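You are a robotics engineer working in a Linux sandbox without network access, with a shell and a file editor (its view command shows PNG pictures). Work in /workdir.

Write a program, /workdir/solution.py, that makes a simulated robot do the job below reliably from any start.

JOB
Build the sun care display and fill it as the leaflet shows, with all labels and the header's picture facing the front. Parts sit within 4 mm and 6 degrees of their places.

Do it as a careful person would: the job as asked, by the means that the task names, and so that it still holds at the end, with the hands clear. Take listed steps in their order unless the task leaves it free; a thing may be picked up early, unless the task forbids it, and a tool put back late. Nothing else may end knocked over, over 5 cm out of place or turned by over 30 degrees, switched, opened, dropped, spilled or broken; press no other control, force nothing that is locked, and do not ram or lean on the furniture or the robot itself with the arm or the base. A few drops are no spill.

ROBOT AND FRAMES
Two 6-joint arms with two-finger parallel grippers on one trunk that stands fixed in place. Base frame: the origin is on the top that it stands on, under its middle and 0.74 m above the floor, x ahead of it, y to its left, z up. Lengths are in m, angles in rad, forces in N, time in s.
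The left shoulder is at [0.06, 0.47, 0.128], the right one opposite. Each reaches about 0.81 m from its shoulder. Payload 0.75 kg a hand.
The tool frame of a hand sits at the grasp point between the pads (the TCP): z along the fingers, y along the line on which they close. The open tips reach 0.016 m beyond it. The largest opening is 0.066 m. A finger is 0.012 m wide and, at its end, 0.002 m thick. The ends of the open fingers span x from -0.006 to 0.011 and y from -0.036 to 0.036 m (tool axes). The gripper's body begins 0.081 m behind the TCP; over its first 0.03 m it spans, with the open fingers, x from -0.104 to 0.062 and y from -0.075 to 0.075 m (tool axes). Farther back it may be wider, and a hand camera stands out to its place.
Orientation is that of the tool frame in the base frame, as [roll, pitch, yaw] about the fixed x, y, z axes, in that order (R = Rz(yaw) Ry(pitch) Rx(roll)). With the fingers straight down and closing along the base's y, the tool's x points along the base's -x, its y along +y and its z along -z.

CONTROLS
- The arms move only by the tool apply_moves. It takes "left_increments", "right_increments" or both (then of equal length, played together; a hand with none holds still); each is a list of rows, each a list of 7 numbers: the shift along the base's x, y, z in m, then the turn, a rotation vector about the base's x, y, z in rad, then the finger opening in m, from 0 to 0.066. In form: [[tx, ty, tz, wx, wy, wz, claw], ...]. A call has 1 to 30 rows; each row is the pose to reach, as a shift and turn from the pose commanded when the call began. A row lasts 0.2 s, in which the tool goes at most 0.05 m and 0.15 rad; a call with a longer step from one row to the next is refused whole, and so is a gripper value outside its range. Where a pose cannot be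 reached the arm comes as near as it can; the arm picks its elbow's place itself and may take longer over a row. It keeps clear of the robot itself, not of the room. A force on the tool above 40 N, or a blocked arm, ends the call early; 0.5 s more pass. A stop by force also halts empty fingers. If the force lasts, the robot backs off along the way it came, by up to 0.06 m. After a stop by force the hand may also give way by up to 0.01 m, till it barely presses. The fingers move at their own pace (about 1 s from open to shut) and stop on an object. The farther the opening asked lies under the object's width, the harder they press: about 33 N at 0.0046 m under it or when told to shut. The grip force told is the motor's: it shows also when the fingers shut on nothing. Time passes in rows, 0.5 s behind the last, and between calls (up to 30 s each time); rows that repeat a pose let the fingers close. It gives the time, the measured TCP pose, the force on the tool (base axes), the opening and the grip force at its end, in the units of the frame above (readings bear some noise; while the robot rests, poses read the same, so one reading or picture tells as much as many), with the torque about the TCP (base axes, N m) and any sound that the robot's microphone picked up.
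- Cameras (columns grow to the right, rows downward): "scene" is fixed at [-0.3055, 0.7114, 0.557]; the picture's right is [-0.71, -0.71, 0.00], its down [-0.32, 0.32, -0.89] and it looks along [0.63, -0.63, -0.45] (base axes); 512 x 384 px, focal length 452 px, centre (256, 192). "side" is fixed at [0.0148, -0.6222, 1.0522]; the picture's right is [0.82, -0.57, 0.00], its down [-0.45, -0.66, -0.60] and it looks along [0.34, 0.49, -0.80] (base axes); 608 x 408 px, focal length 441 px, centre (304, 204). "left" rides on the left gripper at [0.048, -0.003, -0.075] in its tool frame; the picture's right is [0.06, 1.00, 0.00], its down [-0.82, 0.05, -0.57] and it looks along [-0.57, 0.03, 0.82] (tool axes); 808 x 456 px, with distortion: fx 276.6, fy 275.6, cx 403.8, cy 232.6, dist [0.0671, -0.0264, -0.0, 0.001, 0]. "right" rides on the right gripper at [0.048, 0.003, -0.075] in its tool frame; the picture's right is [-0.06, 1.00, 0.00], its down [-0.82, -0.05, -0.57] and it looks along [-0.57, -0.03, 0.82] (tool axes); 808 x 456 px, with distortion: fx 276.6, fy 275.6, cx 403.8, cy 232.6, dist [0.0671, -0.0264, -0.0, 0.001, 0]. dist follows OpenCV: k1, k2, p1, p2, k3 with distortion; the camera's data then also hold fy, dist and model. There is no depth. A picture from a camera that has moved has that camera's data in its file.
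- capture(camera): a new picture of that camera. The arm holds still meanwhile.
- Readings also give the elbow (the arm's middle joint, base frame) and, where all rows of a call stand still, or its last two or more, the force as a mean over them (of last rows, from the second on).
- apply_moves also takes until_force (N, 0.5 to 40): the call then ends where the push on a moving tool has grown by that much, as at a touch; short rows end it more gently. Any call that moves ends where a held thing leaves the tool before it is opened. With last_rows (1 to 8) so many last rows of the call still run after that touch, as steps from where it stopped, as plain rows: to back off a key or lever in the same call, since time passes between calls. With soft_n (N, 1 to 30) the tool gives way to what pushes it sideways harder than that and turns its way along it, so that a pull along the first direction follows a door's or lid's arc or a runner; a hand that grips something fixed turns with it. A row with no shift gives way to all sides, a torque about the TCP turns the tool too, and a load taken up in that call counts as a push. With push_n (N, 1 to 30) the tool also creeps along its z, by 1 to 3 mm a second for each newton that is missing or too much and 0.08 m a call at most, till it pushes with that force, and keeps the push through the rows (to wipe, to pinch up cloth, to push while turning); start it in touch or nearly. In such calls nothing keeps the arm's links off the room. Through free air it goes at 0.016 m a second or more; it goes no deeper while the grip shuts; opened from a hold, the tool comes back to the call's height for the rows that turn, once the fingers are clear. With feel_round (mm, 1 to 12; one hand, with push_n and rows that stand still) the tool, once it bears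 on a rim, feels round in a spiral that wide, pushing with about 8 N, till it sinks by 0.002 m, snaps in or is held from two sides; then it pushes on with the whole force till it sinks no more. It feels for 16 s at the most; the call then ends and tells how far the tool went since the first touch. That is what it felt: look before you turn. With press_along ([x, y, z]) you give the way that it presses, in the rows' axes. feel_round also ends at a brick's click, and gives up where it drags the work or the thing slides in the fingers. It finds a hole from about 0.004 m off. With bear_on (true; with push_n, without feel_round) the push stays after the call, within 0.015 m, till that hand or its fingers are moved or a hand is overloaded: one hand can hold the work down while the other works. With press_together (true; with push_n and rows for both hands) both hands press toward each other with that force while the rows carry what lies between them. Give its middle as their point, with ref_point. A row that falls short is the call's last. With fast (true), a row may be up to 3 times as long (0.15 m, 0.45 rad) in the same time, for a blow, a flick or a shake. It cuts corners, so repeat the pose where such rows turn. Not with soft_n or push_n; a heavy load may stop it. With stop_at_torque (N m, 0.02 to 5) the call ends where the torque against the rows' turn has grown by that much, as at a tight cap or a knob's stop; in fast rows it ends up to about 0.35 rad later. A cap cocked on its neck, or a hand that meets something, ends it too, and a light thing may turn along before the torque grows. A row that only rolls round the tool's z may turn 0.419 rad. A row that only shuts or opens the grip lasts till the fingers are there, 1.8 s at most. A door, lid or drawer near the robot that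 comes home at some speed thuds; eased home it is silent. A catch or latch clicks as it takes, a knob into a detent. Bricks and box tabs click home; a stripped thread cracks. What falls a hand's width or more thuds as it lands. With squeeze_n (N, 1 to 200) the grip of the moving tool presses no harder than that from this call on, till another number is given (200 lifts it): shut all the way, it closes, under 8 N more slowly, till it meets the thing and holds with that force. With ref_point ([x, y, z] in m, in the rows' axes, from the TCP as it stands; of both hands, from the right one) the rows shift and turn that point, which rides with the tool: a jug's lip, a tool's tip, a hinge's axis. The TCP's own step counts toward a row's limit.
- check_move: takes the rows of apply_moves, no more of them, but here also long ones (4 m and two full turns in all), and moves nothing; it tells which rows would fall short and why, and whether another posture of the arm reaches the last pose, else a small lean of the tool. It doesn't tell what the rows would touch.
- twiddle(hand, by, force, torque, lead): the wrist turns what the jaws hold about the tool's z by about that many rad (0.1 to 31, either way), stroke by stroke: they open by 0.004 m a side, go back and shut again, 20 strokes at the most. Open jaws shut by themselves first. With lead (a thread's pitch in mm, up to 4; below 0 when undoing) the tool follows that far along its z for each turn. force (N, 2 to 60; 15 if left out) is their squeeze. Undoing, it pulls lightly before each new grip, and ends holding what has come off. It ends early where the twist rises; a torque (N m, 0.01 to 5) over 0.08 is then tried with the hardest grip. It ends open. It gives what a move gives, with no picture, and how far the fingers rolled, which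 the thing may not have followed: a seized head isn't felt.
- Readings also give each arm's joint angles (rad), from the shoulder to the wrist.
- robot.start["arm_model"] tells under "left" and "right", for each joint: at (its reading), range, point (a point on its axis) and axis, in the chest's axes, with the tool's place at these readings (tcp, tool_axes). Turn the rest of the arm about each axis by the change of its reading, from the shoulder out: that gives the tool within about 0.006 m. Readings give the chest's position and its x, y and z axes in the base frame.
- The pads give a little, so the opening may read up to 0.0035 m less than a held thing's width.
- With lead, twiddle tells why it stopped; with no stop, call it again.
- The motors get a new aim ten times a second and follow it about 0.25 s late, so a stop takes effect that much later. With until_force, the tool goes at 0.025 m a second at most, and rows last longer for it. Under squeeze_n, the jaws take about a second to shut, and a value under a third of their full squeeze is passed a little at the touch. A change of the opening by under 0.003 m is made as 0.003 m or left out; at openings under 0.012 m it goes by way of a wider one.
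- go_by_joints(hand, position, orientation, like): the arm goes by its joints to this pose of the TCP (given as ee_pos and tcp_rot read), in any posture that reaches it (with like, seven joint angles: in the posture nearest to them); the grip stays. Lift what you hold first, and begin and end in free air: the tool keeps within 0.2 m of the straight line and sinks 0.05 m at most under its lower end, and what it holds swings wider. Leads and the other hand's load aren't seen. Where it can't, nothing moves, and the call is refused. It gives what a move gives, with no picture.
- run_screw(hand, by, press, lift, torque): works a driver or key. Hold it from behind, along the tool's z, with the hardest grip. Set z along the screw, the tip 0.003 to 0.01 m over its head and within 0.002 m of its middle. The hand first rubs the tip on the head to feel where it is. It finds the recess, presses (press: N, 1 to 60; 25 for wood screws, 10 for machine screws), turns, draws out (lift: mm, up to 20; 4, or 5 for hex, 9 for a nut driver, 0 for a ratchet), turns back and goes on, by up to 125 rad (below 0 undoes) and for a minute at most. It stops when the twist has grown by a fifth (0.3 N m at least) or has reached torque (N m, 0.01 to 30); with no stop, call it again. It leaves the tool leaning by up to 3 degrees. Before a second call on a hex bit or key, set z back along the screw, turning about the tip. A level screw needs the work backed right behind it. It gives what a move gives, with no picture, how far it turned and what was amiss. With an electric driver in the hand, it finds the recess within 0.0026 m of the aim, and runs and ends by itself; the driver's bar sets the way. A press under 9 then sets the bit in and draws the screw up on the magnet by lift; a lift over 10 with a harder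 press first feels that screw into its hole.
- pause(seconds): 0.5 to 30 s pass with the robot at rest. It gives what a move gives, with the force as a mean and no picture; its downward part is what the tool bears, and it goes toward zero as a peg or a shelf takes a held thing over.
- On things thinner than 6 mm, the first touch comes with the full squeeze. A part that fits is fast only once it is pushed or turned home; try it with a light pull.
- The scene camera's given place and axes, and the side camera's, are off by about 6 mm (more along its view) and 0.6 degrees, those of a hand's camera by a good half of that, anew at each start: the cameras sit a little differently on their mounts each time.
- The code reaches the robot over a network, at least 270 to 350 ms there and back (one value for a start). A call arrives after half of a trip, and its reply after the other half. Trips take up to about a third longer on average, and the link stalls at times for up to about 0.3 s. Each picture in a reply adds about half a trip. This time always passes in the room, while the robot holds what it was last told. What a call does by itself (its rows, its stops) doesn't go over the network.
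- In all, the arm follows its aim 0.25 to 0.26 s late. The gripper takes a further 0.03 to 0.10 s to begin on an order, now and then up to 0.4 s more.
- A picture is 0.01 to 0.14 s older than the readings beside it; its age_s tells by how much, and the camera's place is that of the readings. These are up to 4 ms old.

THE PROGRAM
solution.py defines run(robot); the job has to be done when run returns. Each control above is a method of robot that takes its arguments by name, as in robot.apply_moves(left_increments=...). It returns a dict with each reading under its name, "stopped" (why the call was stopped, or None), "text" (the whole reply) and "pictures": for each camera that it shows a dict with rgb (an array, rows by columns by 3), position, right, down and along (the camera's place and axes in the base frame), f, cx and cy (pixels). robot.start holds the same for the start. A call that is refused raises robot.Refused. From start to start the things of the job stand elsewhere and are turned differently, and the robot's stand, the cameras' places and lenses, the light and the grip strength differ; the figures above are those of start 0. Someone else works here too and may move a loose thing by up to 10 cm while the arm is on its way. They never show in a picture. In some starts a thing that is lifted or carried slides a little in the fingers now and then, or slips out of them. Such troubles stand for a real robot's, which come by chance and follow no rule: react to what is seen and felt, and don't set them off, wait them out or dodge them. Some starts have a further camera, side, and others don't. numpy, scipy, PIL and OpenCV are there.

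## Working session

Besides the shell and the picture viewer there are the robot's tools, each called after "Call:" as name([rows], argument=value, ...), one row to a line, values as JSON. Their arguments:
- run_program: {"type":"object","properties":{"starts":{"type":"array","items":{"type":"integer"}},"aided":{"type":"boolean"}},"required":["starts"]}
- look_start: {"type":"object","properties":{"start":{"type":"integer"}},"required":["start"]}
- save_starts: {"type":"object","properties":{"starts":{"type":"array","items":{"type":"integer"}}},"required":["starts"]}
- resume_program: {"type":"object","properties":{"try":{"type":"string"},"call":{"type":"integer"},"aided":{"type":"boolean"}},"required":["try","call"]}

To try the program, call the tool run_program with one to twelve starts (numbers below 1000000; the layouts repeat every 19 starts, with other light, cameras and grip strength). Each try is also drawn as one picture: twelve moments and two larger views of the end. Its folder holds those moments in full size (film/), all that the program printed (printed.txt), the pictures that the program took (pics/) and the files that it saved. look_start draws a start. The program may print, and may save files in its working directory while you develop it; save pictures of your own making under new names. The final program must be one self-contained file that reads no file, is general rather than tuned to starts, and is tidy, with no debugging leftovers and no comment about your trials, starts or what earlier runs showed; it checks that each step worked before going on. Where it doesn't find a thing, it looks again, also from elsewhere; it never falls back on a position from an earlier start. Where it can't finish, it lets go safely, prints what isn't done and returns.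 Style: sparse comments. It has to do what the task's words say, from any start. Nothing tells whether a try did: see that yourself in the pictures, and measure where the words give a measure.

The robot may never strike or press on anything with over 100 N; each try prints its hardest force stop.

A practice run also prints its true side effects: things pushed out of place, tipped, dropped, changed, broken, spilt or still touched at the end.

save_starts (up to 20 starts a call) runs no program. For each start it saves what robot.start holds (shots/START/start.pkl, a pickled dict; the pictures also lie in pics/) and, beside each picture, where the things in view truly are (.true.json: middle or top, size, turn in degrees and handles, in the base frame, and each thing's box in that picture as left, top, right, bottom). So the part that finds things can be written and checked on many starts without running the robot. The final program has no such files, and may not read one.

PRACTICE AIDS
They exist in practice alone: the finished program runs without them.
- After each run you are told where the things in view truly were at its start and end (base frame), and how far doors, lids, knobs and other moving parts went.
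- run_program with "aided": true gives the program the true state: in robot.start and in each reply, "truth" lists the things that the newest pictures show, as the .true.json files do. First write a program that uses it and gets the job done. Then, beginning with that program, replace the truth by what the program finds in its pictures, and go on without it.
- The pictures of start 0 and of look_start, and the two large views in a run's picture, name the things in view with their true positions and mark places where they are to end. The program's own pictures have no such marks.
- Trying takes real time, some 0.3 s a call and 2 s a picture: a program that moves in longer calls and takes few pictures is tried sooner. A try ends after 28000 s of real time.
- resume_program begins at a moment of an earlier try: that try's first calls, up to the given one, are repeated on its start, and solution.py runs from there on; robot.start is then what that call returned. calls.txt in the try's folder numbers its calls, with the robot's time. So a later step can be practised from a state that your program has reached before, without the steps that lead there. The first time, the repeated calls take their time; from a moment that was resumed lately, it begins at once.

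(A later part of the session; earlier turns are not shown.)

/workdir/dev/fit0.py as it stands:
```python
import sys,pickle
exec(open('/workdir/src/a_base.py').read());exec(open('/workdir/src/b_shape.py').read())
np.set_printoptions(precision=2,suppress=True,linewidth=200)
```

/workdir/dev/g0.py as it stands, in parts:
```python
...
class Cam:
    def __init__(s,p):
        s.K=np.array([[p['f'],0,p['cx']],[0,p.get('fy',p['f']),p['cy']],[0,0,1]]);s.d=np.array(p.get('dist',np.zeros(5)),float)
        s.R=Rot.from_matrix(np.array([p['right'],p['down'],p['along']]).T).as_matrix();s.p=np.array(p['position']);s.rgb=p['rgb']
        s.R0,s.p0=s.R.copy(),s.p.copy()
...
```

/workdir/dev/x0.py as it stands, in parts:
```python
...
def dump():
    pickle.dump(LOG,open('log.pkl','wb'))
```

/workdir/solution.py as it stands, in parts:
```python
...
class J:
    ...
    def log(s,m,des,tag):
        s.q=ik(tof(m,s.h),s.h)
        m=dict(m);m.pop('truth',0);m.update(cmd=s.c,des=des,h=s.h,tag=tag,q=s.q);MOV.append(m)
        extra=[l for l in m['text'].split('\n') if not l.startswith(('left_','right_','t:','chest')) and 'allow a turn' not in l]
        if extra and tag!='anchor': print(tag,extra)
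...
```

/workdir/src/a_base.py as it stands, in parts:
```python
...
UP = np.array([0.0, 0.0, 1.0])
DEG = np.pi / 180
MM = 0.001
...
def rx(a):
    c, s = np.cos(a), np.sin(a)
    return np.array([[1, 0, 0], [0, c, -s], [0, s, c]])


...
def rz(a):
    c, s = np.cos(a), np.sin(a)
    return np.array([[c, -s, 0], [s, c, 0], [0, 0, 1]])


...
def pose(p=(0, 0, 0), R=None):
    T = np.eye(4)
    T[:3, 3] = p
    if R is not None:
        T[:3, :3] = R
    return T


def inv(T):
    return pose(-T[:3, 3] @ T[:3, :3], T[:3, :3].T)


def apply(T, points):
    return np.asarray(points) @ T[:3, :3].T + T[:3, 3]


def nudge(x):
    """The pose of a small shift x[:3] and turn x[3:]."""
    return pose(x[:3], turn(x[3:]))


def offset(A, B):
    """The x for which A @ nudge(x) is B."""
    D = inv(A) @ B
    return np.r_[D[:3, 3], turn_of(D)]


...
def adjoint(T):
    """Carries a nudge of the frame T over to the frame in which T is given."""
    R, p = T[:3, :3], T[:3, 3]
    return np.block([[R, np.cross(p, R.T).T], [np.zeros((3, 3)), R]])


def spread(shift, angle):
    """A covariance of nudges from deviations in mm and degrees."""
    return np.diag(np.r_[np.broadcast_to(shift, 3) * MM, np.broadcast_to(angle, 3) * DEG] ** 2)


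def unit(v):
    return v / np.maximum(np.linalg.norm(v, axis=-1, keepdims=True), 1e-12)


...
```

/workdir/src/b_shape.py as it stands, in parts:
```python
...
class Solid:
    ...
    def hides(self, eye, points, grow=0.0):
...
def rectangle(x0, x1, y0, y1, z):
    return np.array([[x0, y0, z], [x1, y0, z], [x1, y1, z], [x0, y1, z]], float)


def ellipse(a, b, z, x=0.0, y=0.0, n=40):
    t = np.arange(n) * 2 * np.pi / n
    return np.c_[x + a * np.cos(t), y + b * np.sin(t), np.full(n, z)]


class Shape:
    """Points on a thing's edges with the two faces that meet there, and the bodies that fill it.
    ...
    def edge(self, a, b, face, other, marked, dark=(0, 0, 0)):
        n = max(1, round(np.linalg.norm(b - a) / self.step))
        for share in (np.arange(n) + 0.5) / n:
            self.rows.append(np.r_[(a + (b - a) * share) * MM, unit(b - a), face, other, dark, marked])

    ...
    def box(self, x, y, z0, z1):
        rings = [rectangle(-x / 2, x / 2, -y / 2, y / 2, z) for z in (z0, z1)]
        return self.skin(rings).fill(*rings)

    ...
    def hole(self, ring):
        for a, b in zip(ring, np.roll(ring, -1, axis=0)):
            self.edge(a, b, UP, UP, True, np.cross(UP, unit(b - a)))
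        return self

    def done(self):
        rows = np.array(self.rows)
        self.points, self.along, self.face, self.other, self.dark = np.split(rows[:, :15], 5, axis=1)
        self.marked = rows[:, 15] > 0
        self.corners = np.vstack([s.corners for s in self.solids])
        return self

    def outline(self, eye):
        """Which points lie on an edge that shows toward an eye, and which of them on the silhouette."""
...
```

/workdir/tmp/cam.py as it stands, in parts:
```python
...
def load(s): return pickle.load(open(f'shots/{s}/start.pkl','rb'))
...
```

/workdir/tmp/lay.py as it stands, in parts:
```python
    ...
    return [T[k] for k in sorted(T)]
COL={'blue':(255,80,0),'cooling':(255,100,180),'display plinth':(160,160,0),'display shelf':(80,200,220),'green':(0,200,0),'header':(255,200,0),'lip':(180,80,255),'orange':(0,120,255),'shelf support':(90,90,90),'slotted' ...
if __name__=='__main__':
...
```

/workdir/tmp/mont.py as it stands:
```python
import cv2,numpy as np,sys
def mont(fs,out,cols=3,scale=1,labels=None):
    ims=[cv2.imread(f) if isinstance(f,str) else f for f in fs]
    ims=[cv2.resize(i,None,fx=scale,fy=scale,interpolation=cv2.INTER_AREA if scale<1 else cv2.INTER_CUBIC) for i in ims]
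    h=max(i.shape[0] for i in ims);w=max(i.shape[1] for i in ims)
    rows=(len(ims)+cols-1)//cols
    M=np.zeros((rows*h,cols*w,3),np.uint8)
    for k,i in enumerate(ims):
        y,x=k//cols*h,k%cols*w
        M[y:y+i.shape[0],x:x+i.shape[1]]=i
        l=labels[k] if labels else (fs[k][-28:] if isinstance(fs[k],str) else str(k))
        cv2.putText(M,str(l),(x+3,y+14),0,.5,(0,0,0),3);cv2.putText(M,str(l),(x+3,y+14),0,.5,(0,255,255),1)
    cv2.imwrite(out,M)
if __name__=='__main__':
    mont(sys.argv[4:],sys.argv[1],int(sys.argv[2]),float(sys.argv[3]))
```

```bash
cd /workdir; cat > src/c_see.py <<'E'
# ---------------------------------------------------------------- pictures

MOUNT = {hand: pose([0.048, -0.003 * side, -0.075], rz((90 - 3.4 * side) * DEG) @ rx(-35.1 * DEG))
         for hand, side in (("left", 1), ("right", -1))}


class View:
    """A hand camera's picture. Poses given to its methods are in the camera's frame."""

    def __init__(self, picture):
        self.rgb = np.ascontiguousarray(picture["rgb"][..., :3])
        self.image = cv2.GaussianBlur(self.rgb.astype(np.float32), (0, 0), 0.6)
        self.focal = np.array([picture["f"], picture.get("fy", picture["f"])])
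        self.centre = np.array([picture["cx"], picture["cy"]])
        self.lens = np.array(picture.get("dist", np.zeros(5)), float)
        axes = np.array([picture["right"], picture["down"], picture["along"]]).T
        self.told = pose(picture["position"], Rotation.from_matrix(axes).as_matrix())
        self.size = np.array(self.rgb.shape[1::-1])
        self.free = np.ones(self.rgb.shape[:2], np.uint8)
        self.ridges = None

    def project(self, points):
        n = points[..., :2] / np.maximum(points[..., 2:], 1e-3)
        x, y = n[..., 0], n[..., 1]
        r = np.minimum(x * x + y * y, 3.2)
        k1, k2, p1, p2 = self.lens[:4]
        g = 1 + k1 * r + k2 * r * r
        bent = np.stack([x * g + 2 * p1 * x * y + p2 * (r + 2 * x * x), y * g + p1 * (r + 2 * y * y) + 2 * p2 * x * y], -1)
        return bent * self.focal + self.centre

    def sample(self, pixels, image=None):
        grid = pixels.reshape(-1, pixels.shape[-2], 2).astype(np.float32)
        out = cv2.remap(self.image if image is None else image, grid, None, cv2.INTER_LINEAR, borderMode=cv2.BORDER_REPLICATE)
        return out.reshape(pixels.shape[:-1] + out.shape[2:])

    def sees(self, points, blockers=(), grow=0.0):
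        """Which points lie in the picture, hidden neither by the fingers nor by blockers (pose, solids)."""
        pixels = self.project(points)
        ok = (points[:, 2] > 0.02) & (pixels > 3).all(1) & (pixels < self.size - 4).all(1)
        spot = pixels[ok].astype(int)
        ok[ok] = self.free[spot[:, 1], spot[:, 0]] > 0
        for X, solids in blockers:
            back = inv(X)
            for solid in solids:
                middle = apply(X, solid.middle)
                near = np.flatnonzero(ok)
                near = near[np.linalg.norm(np.cross(unit(points[near]), middle), axis=1) < solid.radius + abs(grow)]
                if len(near):
                    ok[near] = ~solid.hides(back[:3, 3], apply(back, points[near]), grow)
        return ok

    def trace(self, shape, X, blockers=()):
        """The shape's visible edge points: index, pixel, normal, sign of the change in brightness along it."""
        index = np.flatnonzero(shape.outline(inv(X)[:3, 3])[0])
        points = apply(X, shape.points[index])
        ok = self.sees(points, [(X, shape.solids)], -0.5 * MM)
        ok[ok] = self.sees(points[ok], blockers, 0.8 * MM)
        index, points = index[ok], points[ok]
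        pixels = self.project(points)
        run = self.project(points + 1e-4 * shape.along[index] @ X[:3, :3].T) - pixels
        ok = np.linalg.norm(run, axis=1) > 0.25e-4 * self.focal[0] / points[:, 2]
        normals = unit(run[:, ::-1] * [-1, 1])
        inward = self.project(points + 1e-4 * shape.dark[index] @ X[:3, :3].T) - pixels
        sign = -np.sign(np.round((inward * normals).sum(1), 9))
        return index[ok], pixels[ok], normals[ok], sign[ok]

    def edges(self, pixels, normals, sign, reach):
        """For each point, how far along its normal the likeliest edge lies, and how strong that is."""
        steps = np.arange(-np.ceil(reach) - 1.5, np.ceil(reach) + 1.6, 0.5)
        grid = pixels[:, None] + steps[:, None] * normals[:, None]
        side = normals[:, None, ::-1] * [-1, 1]
        colours = (self.sample(grid - side) + self.sample(grid) + self.sample(grid + side)) / 3
        change = colours[:, 2:] - colours[:, :-2]
        strength = np.linalg.norm(change, axis=2) * 100 / (colours[:, 1:-1].mean(2) + 60)
        strength[change.sum(2) * sign[:, None] < 0] = 0
        a, b, c = strength[:, :-2], strength[:, 1:-1], strength[:, 2:]
        where = steps[2:-2]
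        score = np.where((b >= a) & (b > c), np.minimum(b, 25) * np.exp(-(where / reach) ** 2), 0)
        score *= self.sample(grid[:, 2:-2], self.free)
        pick = np.arange(len(pixels)), score.argmax(1)
        a, b, c = a[pick], b[pick], c[pick]
        return where[pick[1]] + 0.25 * np.clip((a - c) / np.minimum(a - 2 * b + c, -1e-6), -1, 1), b * (score[pick] > 0)

    def slopes(self, points, X, normals):
        """How each point moves along its normal with a nudge of X."""
        c = apply(X, points)
        n = normals * self.focal / c[:, 2:]
        pull = np.c_[n, -(n * c[:, :2]).sum(1) / c[:, 2]] @ X[:3, :3]
        return np.c_[pull, np.cross(points, pull)]

    def refine(self, shape, X, expected, doubt, blockers=(), reaches=(5, 4, 3, 2, 1.5, 1.5)):
        """Pulls the shape onto the picture's edges, starting at X."""
        prior = np.linalg.inv(doubt)
        for reach in reaches:
            index, pixels, normals, sign = self.trace(shape, X, blockers)
            if len(index) < 12:
                return None
            gap, strength = self.edges(pixels, normals, sign, reach)
            J, away = self.slopes(shape.points[index], X, normals), offset(X, expected)
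            trust = np.clip((strength - 2.5) / 8, 0, 1) * min(1.0, 40 / len(index)) / 0.5 ** 2
            x = np.zeros(6)
            for _ in range(4):
                w = trust / (1 + ((gap - J @ x) / (0.35 * reach)) ** 2) ** 2
                info = J.T @ (J * w[:, None])
                x = np.linalg.solve(info + prior, J.T @ (w * gap) + prior @ away)
            X = X @ nudge(x)
        hit = (strength > 3.5) & (np.abs(gap - J @ x) < 0.9)
        return Fit(X, info, np.linalg.inv(info + prior), hit, index, (x - away) @ prior @ (x - away))

    def ridge_maps(self):
        """Edge strength by direction, at half size and widened a little."""
        if self.ridges is None:
            gx, gy = (cv2.Sobel(self.image, cv2.CV_32F, *d, scale=1 / 8) for d in ((1, 0), (0, 1)))
            gain = 100 / (self.image.mean(2) + 60) * self.free
            xx, xy, yy = (cv2.blur((a * b).sum(2), (3, 3)) for a, b in ((gx, gx), (gx, gy), (gy, gy)))
            maps = []
            for a in np.arange(8) * np.pi / 8:
                across = np.maximum(np.cos(a) ** 2 * xx + np.sin(2 * a) * xy + np.sin(a) ** 2 * yy, 0)
                ridge = np.clip((np.sqrt(across) - 1.5 * np.sqrt(np.maximum(xx + yy - across, 0))) * gain / 8, 0, 1)
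                maps.append(cv2.GaussianBlur(cv2.dilate(ridge, np.ones((3, 3))), (0, 0), 1.5)[::2, ::2])
            self.ridges = np.pad(maps, ((0, 0), (1, 1), (1, 1)))
        return self.ridges

    def find(self, shape, expected, doubt, blockers=()):
        """The best fit of the shape within the doubt about its expected pose."""
        index, pixels, normals, _ = self.trace(shape, expected, blockers)
        if len(index) < 12:
            return None
        index, pixels, normals = (v[::1 + len(index) // 160] for v in (index, pixels, normals))
        points = shape.points[index]
        J = self.slopes(points, expected, normals)
        root = np.linalg.cholesky(doubt)
        sizes, ways = np.linalg.eigh((J @ root).T @ (J @ root) / len(J))
        starts = [expected]
        if sizes.sum() > 1.5 ** 2:
            maps = self.ridge_maps()
            facing = np.round(np.arctan2(normals[:, 1], normals[:, 0]) * 8 / np.pi).astype(int) % 8
            flow = np.stack([self.slopes(points, expected, np.eye(2)[k] + 0 * normals) @ root for k in (0, 1)], 1)
            rng = np.random.default_rng(0)
            tries = rng.normal(size=(int(np.clip(40 * np.prod(np.maximum(np.sqrt(sizes) / 2, 1)), 300, 20000)), 6))
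            for shrink in (0.3, 0.12, 0):
                spot = np.round((pixels + np.einsum("nij,kj->kni", flow, tries)) / 2).astype(int) + 1
                spot = np.clip(spot, 0, np.array(maps.shape[:0:-1]) - 1)
                score = maps[facing, spot[..., 1], spot[..., 0]].mean(1) - 0.004 * (tries ** 2).sum(1)
                tries = tries[np.argsort(-score)]
                best = []
                for t in tries[:400]:
                    if len(best) < 12 and all(((t - b) @ ways) ** 2 @ sizes > 3 ** 2 for b in best):
                        best.append(t)
                tries = np.vstack([best, np.repeat(best, 120, 0) + rng.normal(size=(120 * len(best), 6)) * shrink])
            starts += [expected @ nudge(root @ t) for t in best[:4]]
        fits = [self.refine(shape, X, expected, doubt, blockers) for X in starts]
        return max((f for f in fits if f), key=lambda f: f.merit, default=None)


class Fit:
    """A shape's pose in a camera's frame, with what the picture tells about it."""

    def __init__(self, X, info, doubt, hit, index, surprise):
        self.X, self.info, self.doubt, self.hit, self.index, self.surprise = X, info, doubt, hit, index, surprise
        self.count, self.share = int(hit.sum()), float(hit.mean())
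        self.merit = self.count / (len(hit) + 20) - 0.002 * surprise


E
cat > tmp/a.py <<'E'
exec(open('dev/fit0.py').read());exec(open('src/c_see.py').read())
from scipy.optimize import least_squares
L=pickle.load(open('runs/003_start8/log.pkl','rb'));v=View(L[1]['pictures']['left'])
G=[.066,.04,.0204,0]
pts={'tipnear':[((308,184),(502,195)),((345,186),(464,193)),((375,187),(436,190)),((405,189),(406,189))],
'tipfar':[((312,208),(495,218)),((348,209),(459,216)),((376,209),(433,213))],
'apex':[((290,227),(517,238)),((334,228),(469,237)),((367,231),(444,236))],
'bottom':[((201,455),(575,455)),((273,455),(495,455)),((324,455),(465,455))],
'knee':[((150,266),(640,290)),((243,270),(555,285)),((305,272),(500,281))]}
for k,p in pts.items():
    def f(x):
        r=[]
        for g,uv in zip(G,p):
            for s,u in zip((-1,1),uv): r+=list(v.project(apply(inv(MOUNT['left']),[x[0],s*(g/2+x[1])+x[3],x[2]]))-u)
        return r
    r=least_squares(f,[0,0,0,0]);print(k,r.x*1e3,np.std(r.fun))
# mean finger silhouette from start pictures
import glob
for h in('left','right'):
    A=np.array([pickle.load(open(f'shots/{s}/start.pkl','rb'))['pictures'][h]['rgb'].max(2) for s in range(19)])
    cv2.imwrite(f'tmp/f{h}.png',((A<75).mean(0)*255).astype(np.uint8)[130:])
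cv2.imwrite('tmp/a.png',np.vstack([cv2.imread(f'tmp/f{h}.png') for h in('left','right')]))
E
python3 tmp/a.py
```

```text
tipnear [ 5.58  0.26 11.51  0.11] 0.5568246851094045
tipfar [-3.87  0.23 11.91  0.26] 0.7855490048659128
apex [-0.79  1.29 -5.58  0.03] 1.6157897296706982
bottom [-20.17   2.97 -54.18  -1.54] 4.669989228353927
knee [ 16.4    5.25 -42.41  -1.35] 1.5724826190537176
```

View /workdir/tmp/a.png

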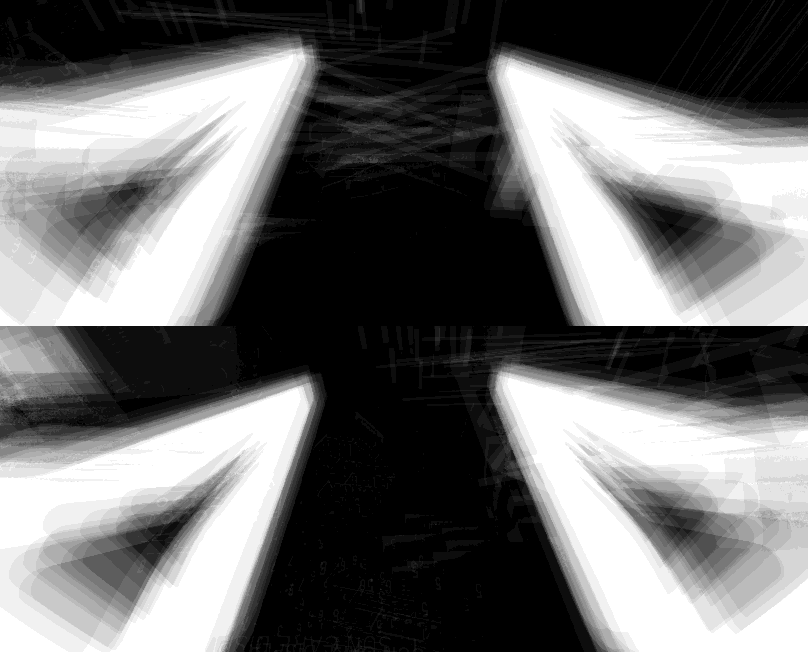

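```bash
cd /workdir; sed -i 's/        self.corners = np.vstack(\[s.corners for s in self.solids\])/        self.corners = np.vstack([s.corners for s in self.solids] or [self.points])/' src/b_shape.py
cat >> dev/fit0.py <<'E'
exec(open('/workdir/src/c_see.py').read())
sys.path[:0]=['/workdir/tmp','/workdir/dev']
from mont import mont
def draw(v,items,z=1,flip=True):
    im=cv2.resize(v.rgb[:,:,::-1].copy(),None,fx=z,fy=z,interpolation=cv2.INTER_CUBIC)
    for it in items:
        sh,X=it[:2];bl=it[2] if len(it)>2 else ()
        i,px,n,sg=v.trace(sh,X,bl)
        if not len(i): continue
        g,s=v.edges(px,n,sg,1.5)
        for p,ok in zip(px,(s>3.5)&(abs(g)<.9)): cv2.circle(im,tuple(int(round(((x+.5)*z-.5)*8)) for x in p),6,(0,255,0) if ok else (0,0,255),-1,cv2.LINE_AA,3)
    return im[::-1,::-1].copy() if flip else im
def bundle(build,par,obs,sig=2.,its=6,reach=(4,3,2,2,1.5,1.5)):
    """obs: list of dict(v,X,exp,doubt,arg,grp,bl); build(par,arg)->Shape"""
    keys=list(par);p0=np.array([par[k] for k in keys],float);p=p0.copy()
    for it in range(its):
        H=np.eye(len(p))/sig**2;b=(p0-p)/sig**2;res=[];G={};cache={}
        for k,o in enumerate(obs):
            a=o.get('arg')
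            if a not in cache:
                sh=build(dict(zip(keys,p)),a);ds=[]
                for j in range(len(p)):
                    for e in(1e-4,-1e-4):
                        q=p.copy();q[j]+=e;s2=build(dict(zip(keys,q)),a)
                        if len(s2.points)==len(sh.points):break
                    ds.append((s2.points-sh.points)/e)
                cache[a]=sh,np.array(ds)
            sh,ds=cache[a];v=o['v']
            i,px,n,sg=v.trace(sh,o['X'],o.get('bl',()))
            if len(i)<10: continue
            rc=reach[min(it,len(reach)-1)]
            g,s=v.edges(px,n,sg,rc);J=v.slopes(sh.points[i],o['X'],n);Jp=np.einsum('nk,jnk->nj',J[:,:3],ds[:,i])
            w=np.clip((s-2.5)/8,0,1)/(1+(g/(.4*rc))**2)**2/.25;res+=list(g[w>1])
            d=G.setdefault(o.get('grp',k),dict(A=np.linalg.inv(o['doubt']),B=0,a=np.linalg.inv(o['doubt'])@offset(o['X'],o['exp']),os=[]))
            d['A']=d['A']+J.T@(J*w[:,None]);d['B']=d['B']+J.T@(Jp*w[:,None]);d['a']=d['a']+J.T@(w*g);d['os'].append(o)
            H+=Jp.T@(Jp*w[:,None]);b+=Jp.T@(w*g)
        for d in G.values(): S=np.linalg.solve(d['A'],d['B']);H-=d['B'].T@S;b-=S.T@d['a']
        dp=np.linalg.solve(H,b);p+=dp
        for d in G.values():
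            x=np.linalg.solve(d['A'],d['a']-d['B']@dp)
            for o in d['os']: o['X']=o['X']@nudge(x)
    sd=np.sqrt(np.diag(np.linalg.inv(H)))
    print('rms',round(np.std(res),3),len(res),' '.join(f'{k}={a:.2f}({s:.2f})' for k,a,s in zip(keys,p,sd)))
    return dict(zip(keys,p))
E
cat > tmp/a.py <<'E'
exec(open('dev/fit0.py').read())
def fing(p,gap):
    sh=Shape(1.5)
    for s in(-1,1):
        P=lambda x,y,z:np.array([x,s*(gap*500+y),z])
        o=np.array([0,s,0.])
        sh.edge(P(p['xn'],p['y0'],p['zt']),P(p['xf'],p['y0'],p['zt']),UP,UP,True,o)
        sh.edge(P(p['xf'],p['y0'],p['zt']),P(p['xb'],p['yb'],-35),UP,UP,True,o)
        sh.edge(P(p['xn'],p['yo'],p['zt']),P(p['xk'],p['yk'],-25),UP,UP,True,np.array([-1.,0,0]))
    sh.done();sh.outline=lambda eye:(sh.marked,sh.marked);return sh
par=dict(xn=5.6,xf=-4,y0=.2,zt=13,xb=-15,yb=0.3,yo=1.5,xk=13,yk=18)
obs=[]
for s in(8,4):
  L=pickle.load(open(f'runs/003_start{s}/log.pkl','rb'))
  for i,m in enumerate(L[1:]):
    h=list(m['pictures'])[0];k=i%17
    if k>7 or k==6: continue
    obs.append(dict(v=View(m['pictures'][h]),arg=[.066,.066,.0401,.066,.0204,.066,0,.066][k],exp=inv(MOUNT[h]),doubt=spread(3,.3),grp=(s,h)))
for o in obs: o['X']=o['exp']
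for g in {o['grp'] for o in obs}:
    os_=[o for o in obs if o['grp']==g]
    f=max((o['v'].find(fing(par,o['arg']),o['exp'],o['doubt']) for o in os_),key=lambda f:f.merit);print(g,f.share,offset(os_[0]['exp'],f.X)*1e3)
    for o in os_:o['X']=f.X
par=bundle(fing,par,obs,5,10,(8,6,5,4,3,2,1.5))
D=[];ob2=[]
for s in range(19):
    st=pickle.load(open(f'shots/{s}/start.pkl','rb'))
    for h in MOUNT:
        v=View(st['pictures'][h]);f=v.find(fing(par,.066),inv(MOUNT[h]),spread(3,.3))
        if f.share>.6: D.append(offset(inv(MOUNT[h]),f.X)*1e3);ob2.append(dict(v=v,arg=.066,exp=inv(MOUNT[h]),X=f.X,doubt=spread(3,.3)))
        print(round(f.share,2),end=' ')
print(np.mean(D,0),np.std(D,0),np.abs(D).max(0))
par=bundle(fing,par,obs+ob2,5,6,(2,1.5))
mont([draw(o['v'],[(fing(par,o['arg']),o['X'])],flip=False)[150:,150:660] for o in obs[:14:2]+ob2[:2]],'tmp/a.png',3,1)
E
time python3 tmp/a.py
```

```text
(8, 'left') 0.6865671641791045 [-0.49  0.07  0.03  0.24 -6.51 -1.81]
(4, 'right') 0.7835820895522388 [ 7.4   2.49 -1.02 -0.84 -2.07 -1.76]
(4, 'left') 0.7313432835820896 [ 6.17 -1.24  0.25 -2.03 -3.7  -0.68]
(8, 'right') 0.7164179104477612 [ 1.29 -0.71  8.02  1.6  -7.22 -4.24]
rms 0.213 3638 xn=8.59(1.29) xf=-0.94(1.29) y0=-0.03(0.03) zt=14.24(1.21) xb=-19.12(1.35) yb=5.06(0.12) yo=1.94(0.18) xk=16.73(1.32) yk=18.44(0.47)
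0.96 0.96 0.97 0.99 1.0 0.98 0.91 0.97 0.96 0.99 0.95 1.0 0.99 0.99 0.98 1.0 0.96 0.99 0.97 0.99 0.98 0.99 0.99 0.94 0.96 0.98 0.99 1.0 0.98 1.0 0.97 1.0 0.96 0.98 0.94 0.99 0.99 0.99 [-0.02 -0.2   1.37  0.82  1.47 -0.18] [2.95 1.87 4.26 2.94 2.38 3.56] [6.9  3.82 9.73 6.76 5.79 7.93]
rms 0.183 9027 xn=8.63(0.46) xf=-0.93(0.46) y0=-0.01(0.02) zt=15.53(0.44) xb=-19.57(0.48) yb=5.17(0.05) yo=2.06(0.16) xk=16.98(0.47) yk=18.95(0.21)
real	0m13.527s
user	0m11.720s
sys	0m1.946s
```

View /workdir/tmp/a.png

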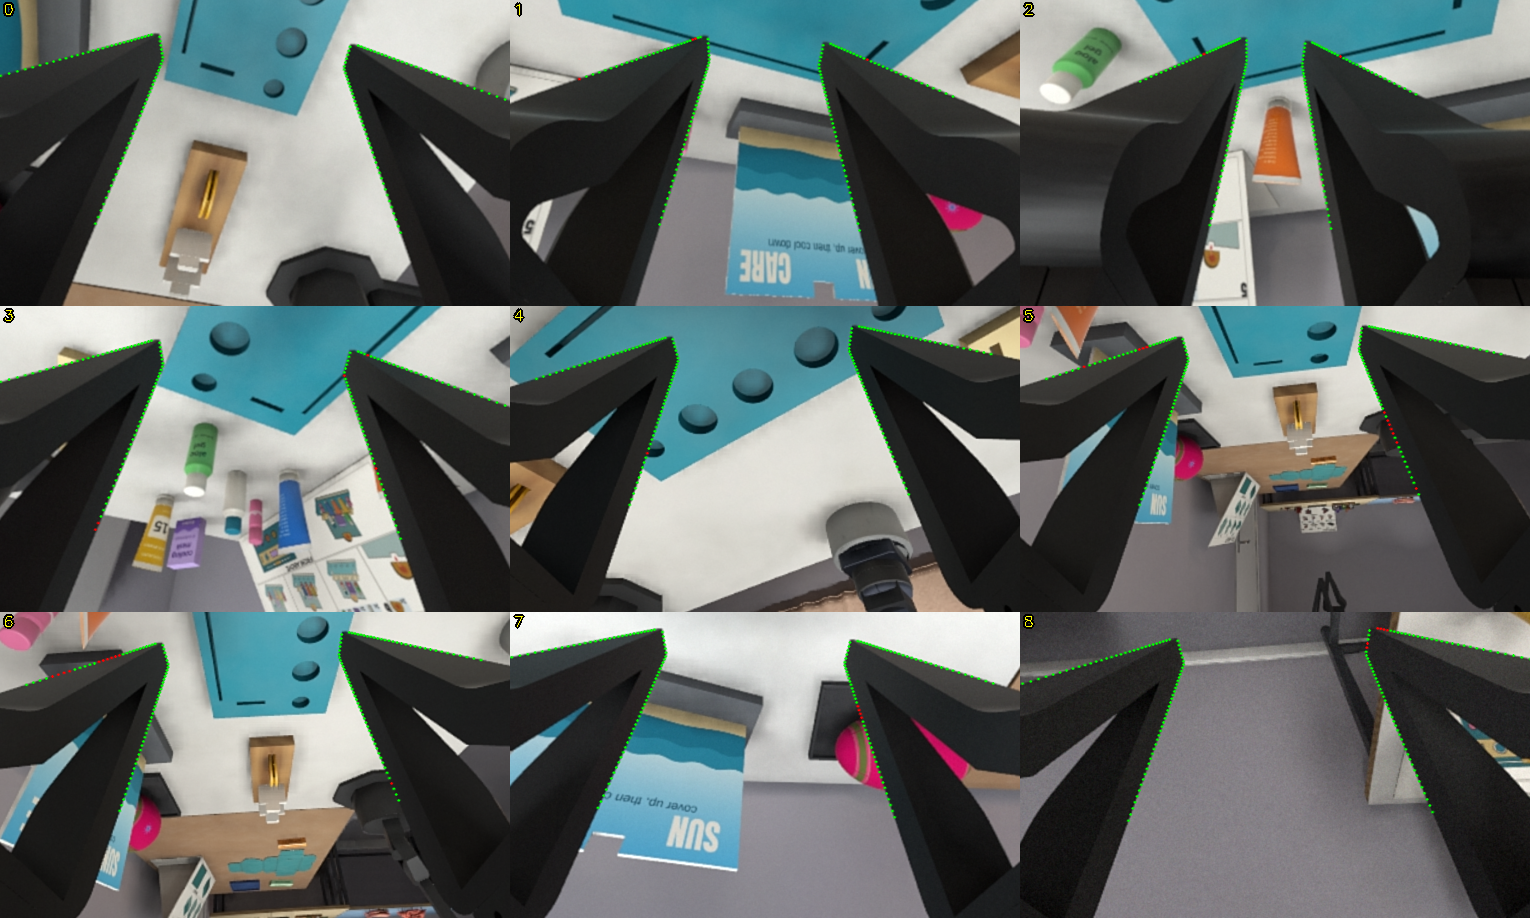

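```bash
cd /workdir; cat >> src/c_see.py <<'E'
def finger_edges(gap):
    shape = Shape(1.5)
    for s in (-1, 1):
        near, outer, far, root, knee = (np.array([x, s * (gap / 2 / MM + y), z]) for x, y, z in (
            (8.6, 0, 15.8), (8.6, 2.1, 15.8), (-0.9, 0, 15.8), (-19.6, 5.2, -34.7), (17, 19, -24.7)))
        shape.edge(near, far, UP, -UP, True, (0, s, 0))
        shape.edge(far, root, UP, -UP, True, (0, s, 0))
        shape.edge(outer, knee, UP, -UP, True, (-1, 0, 0))
    shape.done().outline = lambda eye: (shape.marked, shape.marked)
    return shape


def mask_fingers(view, mount, gap):
    for s in (-1, 1):
        for piece in ([(8.6, 0, 15.8), (8.6, 2.1, 15.8), (-0.9, 0, 15.8), (-32, 8.6, -68), (20, 25, -40), (0, 40, -62)],
                      [(21.5, 12, -36), (21.5, 40, -36), (21.5, 70, -36), (0, 70, -66), (-20, 12, -66)]):
            corners = (np.array(piece) + [0, gap / 2 / MM, 0]) * [1, s, 1] * MM
            hull = cv2.convexHull(np.round(view.project(apply(inv(mount), corners))).astype(np.int32))
            cv2.fillConvexPoly(view.free, hull, 0)
            cv2.polylines(view.free, [hull], True, 0, 7)


E
cat >> dev/fit0.py <<'E'
def loadviews(d,gaps=None):
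    L=pickle.load(open(d+'/log.pkl','rb'));out=[];mt={}
    for h in MOUNT:
        v=View(L[0]['pictures'][h]);mt[h]=inv(v.find(finger_edges(.066),inv(MOUNT[h]),spread(3.5,.3)).X)
    for i,m in enumerate(L[1:]):
        h=list(m['pictures'])[0]
        if h not in MOUNT: continue
        v=View(m['pictures'][h]);v.hand=h;v.mount=mt[h];v.m=m;v.gap=gaps(i) if gaps else m.get('gap',.066);mask_fingers(v,mt[h],v.gap);v.tool=v.told@inv(MOUNT[h]);v.cam=v.tool@mt[h];out.append(v)
    return out,L[0]
def tpose(t): return pose([*t['centre'][:2],t['foot_top_z'][0]],rz(t['yaw']*DEG))
def camdoubt(v,X,sh=8,an=3):
    A=adjoint(inv(X)@inv(v.mount)@pose([0,0,-.1]));return A@spread(sh,an)@A.T
E
cat > tmp/a.py <<'E'
exec(open('dev/fit0.py').read())
def pl(p,a=None):
    sh=Shape(4).box(300,170,0,26)
    for x,r in((0,p['R']),(p['x1'],p['R']),(-p['x1'],p['R']),(p['x2'],p['r']),(-p['x2'],p['r'])): sh.hole(ellipse(r,r,26,x,p['yw'],24))
    for s in(-1,1): sh.hole(rectangle(s*p['xs']-p['ws']/2,s*p['xs']+p['ws']/2,p['ys']-p['ls']/2,p['ys']+p['ls']/2,26))
    sh.hole(rectangle(-p['lh']/2,p['lh']/2,p['yh']-p['wh']/2,p['yh']+p['wh']/2,26))
    return sh.done()
par=dict(R=18,r=13,x1=62,x2=122,yw=-45,xs=120,ws=7,ys=30,ls=42,lh=222,yh=70,wh=5)
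obs=[];import time
for d,g in(('runs/002_start0',None),('runs/003_start8',lambda i:[.066,.066,.0401,.066,.0204,.066,0,.066][min(i%17,15)%8]),('runs/003_start4',lambda i:[.066,.066,.0401,.066,.0204,.066,0,.066][min(i%17,15)%8])):
    V,st=loadviews(d,g);P=tpose([t for t in st['truth'] if t['name']=='display plinth'][0])
    for v in V[7:11] if g is None else V:
        E=inv(v.cam)@P;obs.append(dict(v=v,exp=E,doubt=camdoubt(v,E),run=d,P=P))
for rnd in range(2):
    sh=pl(par);t=time.time()
    for o in obs:
        f=o['v'].find(sh,o['exp'],o['doubt']);o['X']=f.X;o['f']=f
    print(np.array([o['f'].share for o in obs]),(time.time()-t)/len(obs))
    par=bundle(pl,par,[o for o in obs if o['f'].share>.4+.2*rnd],5,8)
pickle.dump([dict(run=o['run'],h=o['v'].hand,tool=o['v'].tool,mount=o['v'].mount,X=o['X'],P=o['P'],share=o['f'].share,cov=o['f'].doubt,cmd=o['v'].m.get('cmd')) for o in obs],open('tmp/cal.pkl','wb'))
k=np.argsort([o['f'].share for o in obs])
mont([draw(obs[i]['v'],[(pl(par),obs[i]['X'])])*np.where(obs[i]['v'].free[::-1,::-1,None]>0,1,1).astype(np.uint8)//1|(1-obs[i]['v'].free[::-1,::-1,None])*np.uint8([64,0,0]) for i in k[[0,1,2,30]]],'tmp/a.png',2,.9)
E
time python3 tmp/a.py
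```

```text
[0.81 0.75 0.81 0.75 0.81 0.75 0.76 0.73 0.79 0.75 0.67 0.77 0.72 0.72 0.77 0.76 0.77 0.77 0.81 0.8  0.79 0.8  0.81 0.87 0.88 0.84 0.82 0.85 0.83 0.82 0.8  0.75 0.96 0.84 0.82 0.73 0.83 0.87 0.7
 0.73 0.72 0.67 0.7  0.66 0.85 0.71 0.84 0.69 0.74 0.66 0.72 0.68 0.78 0.7  0.69 0.78 0.71 0.7  0.69 0.66 0.76 0.65 0.75 0.72 0.71 0.73 0.73 0.8  0.76 0.82 0.85 0.84] 0.23181181483798557
rms 0.21 25317 R=17.79(0.01) r=12.69(0.01) x1=62.01(0.01) x2=122.10(0.02) yw=-43.73(0.01) xs=118.25(0.01) ws=5.98(0.03) ys=28.41(0.04) ls=39.81(0.08) lh=220.78(0.11) yh=70.38(0.01) wh=3.74(0.01)
[1.   0.99 0.88 0.97 1.   1.   0.9  0.83 0.87 0.87 1.   0.99 1.   0.97 0.96 1.   0.96 0.98 0.99 0.95 0.95 0.88 0.87 0.94 0.99 0.96 1.   1.   0.99 0.94 1.   0.86 0.95 0.86 1.   0.87 0.99 1.   1.
 0.99 0.93 1.   0.86 1.   0.99 1.   0.99 0.88 0.99 1.   1.   0.99 0.96 0.99 0.96 0.93 0.99 0.97 0.97 0.99 0.97 0.96 0.9  0.84 0.95 0.95 0.9  0.89 0.88 1.   0.9  0.86] 0.12498760223388672
rms 0.209 25720 R=17.79(0.01) r=12.69(0.01) x1=62.01(0.01) x2=122.10(0.02) yw=-43.68(0.01) xs=118.22(0.01) ws=6.05(0.02) ys=28.38(0.03) ls=39.95(0.06) lh=220.77(0.11) yh=70.39(0.01) wh=3.74(0.01)
real	0m34.777s
user	0m33.942s
sys	0m1.016s
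```

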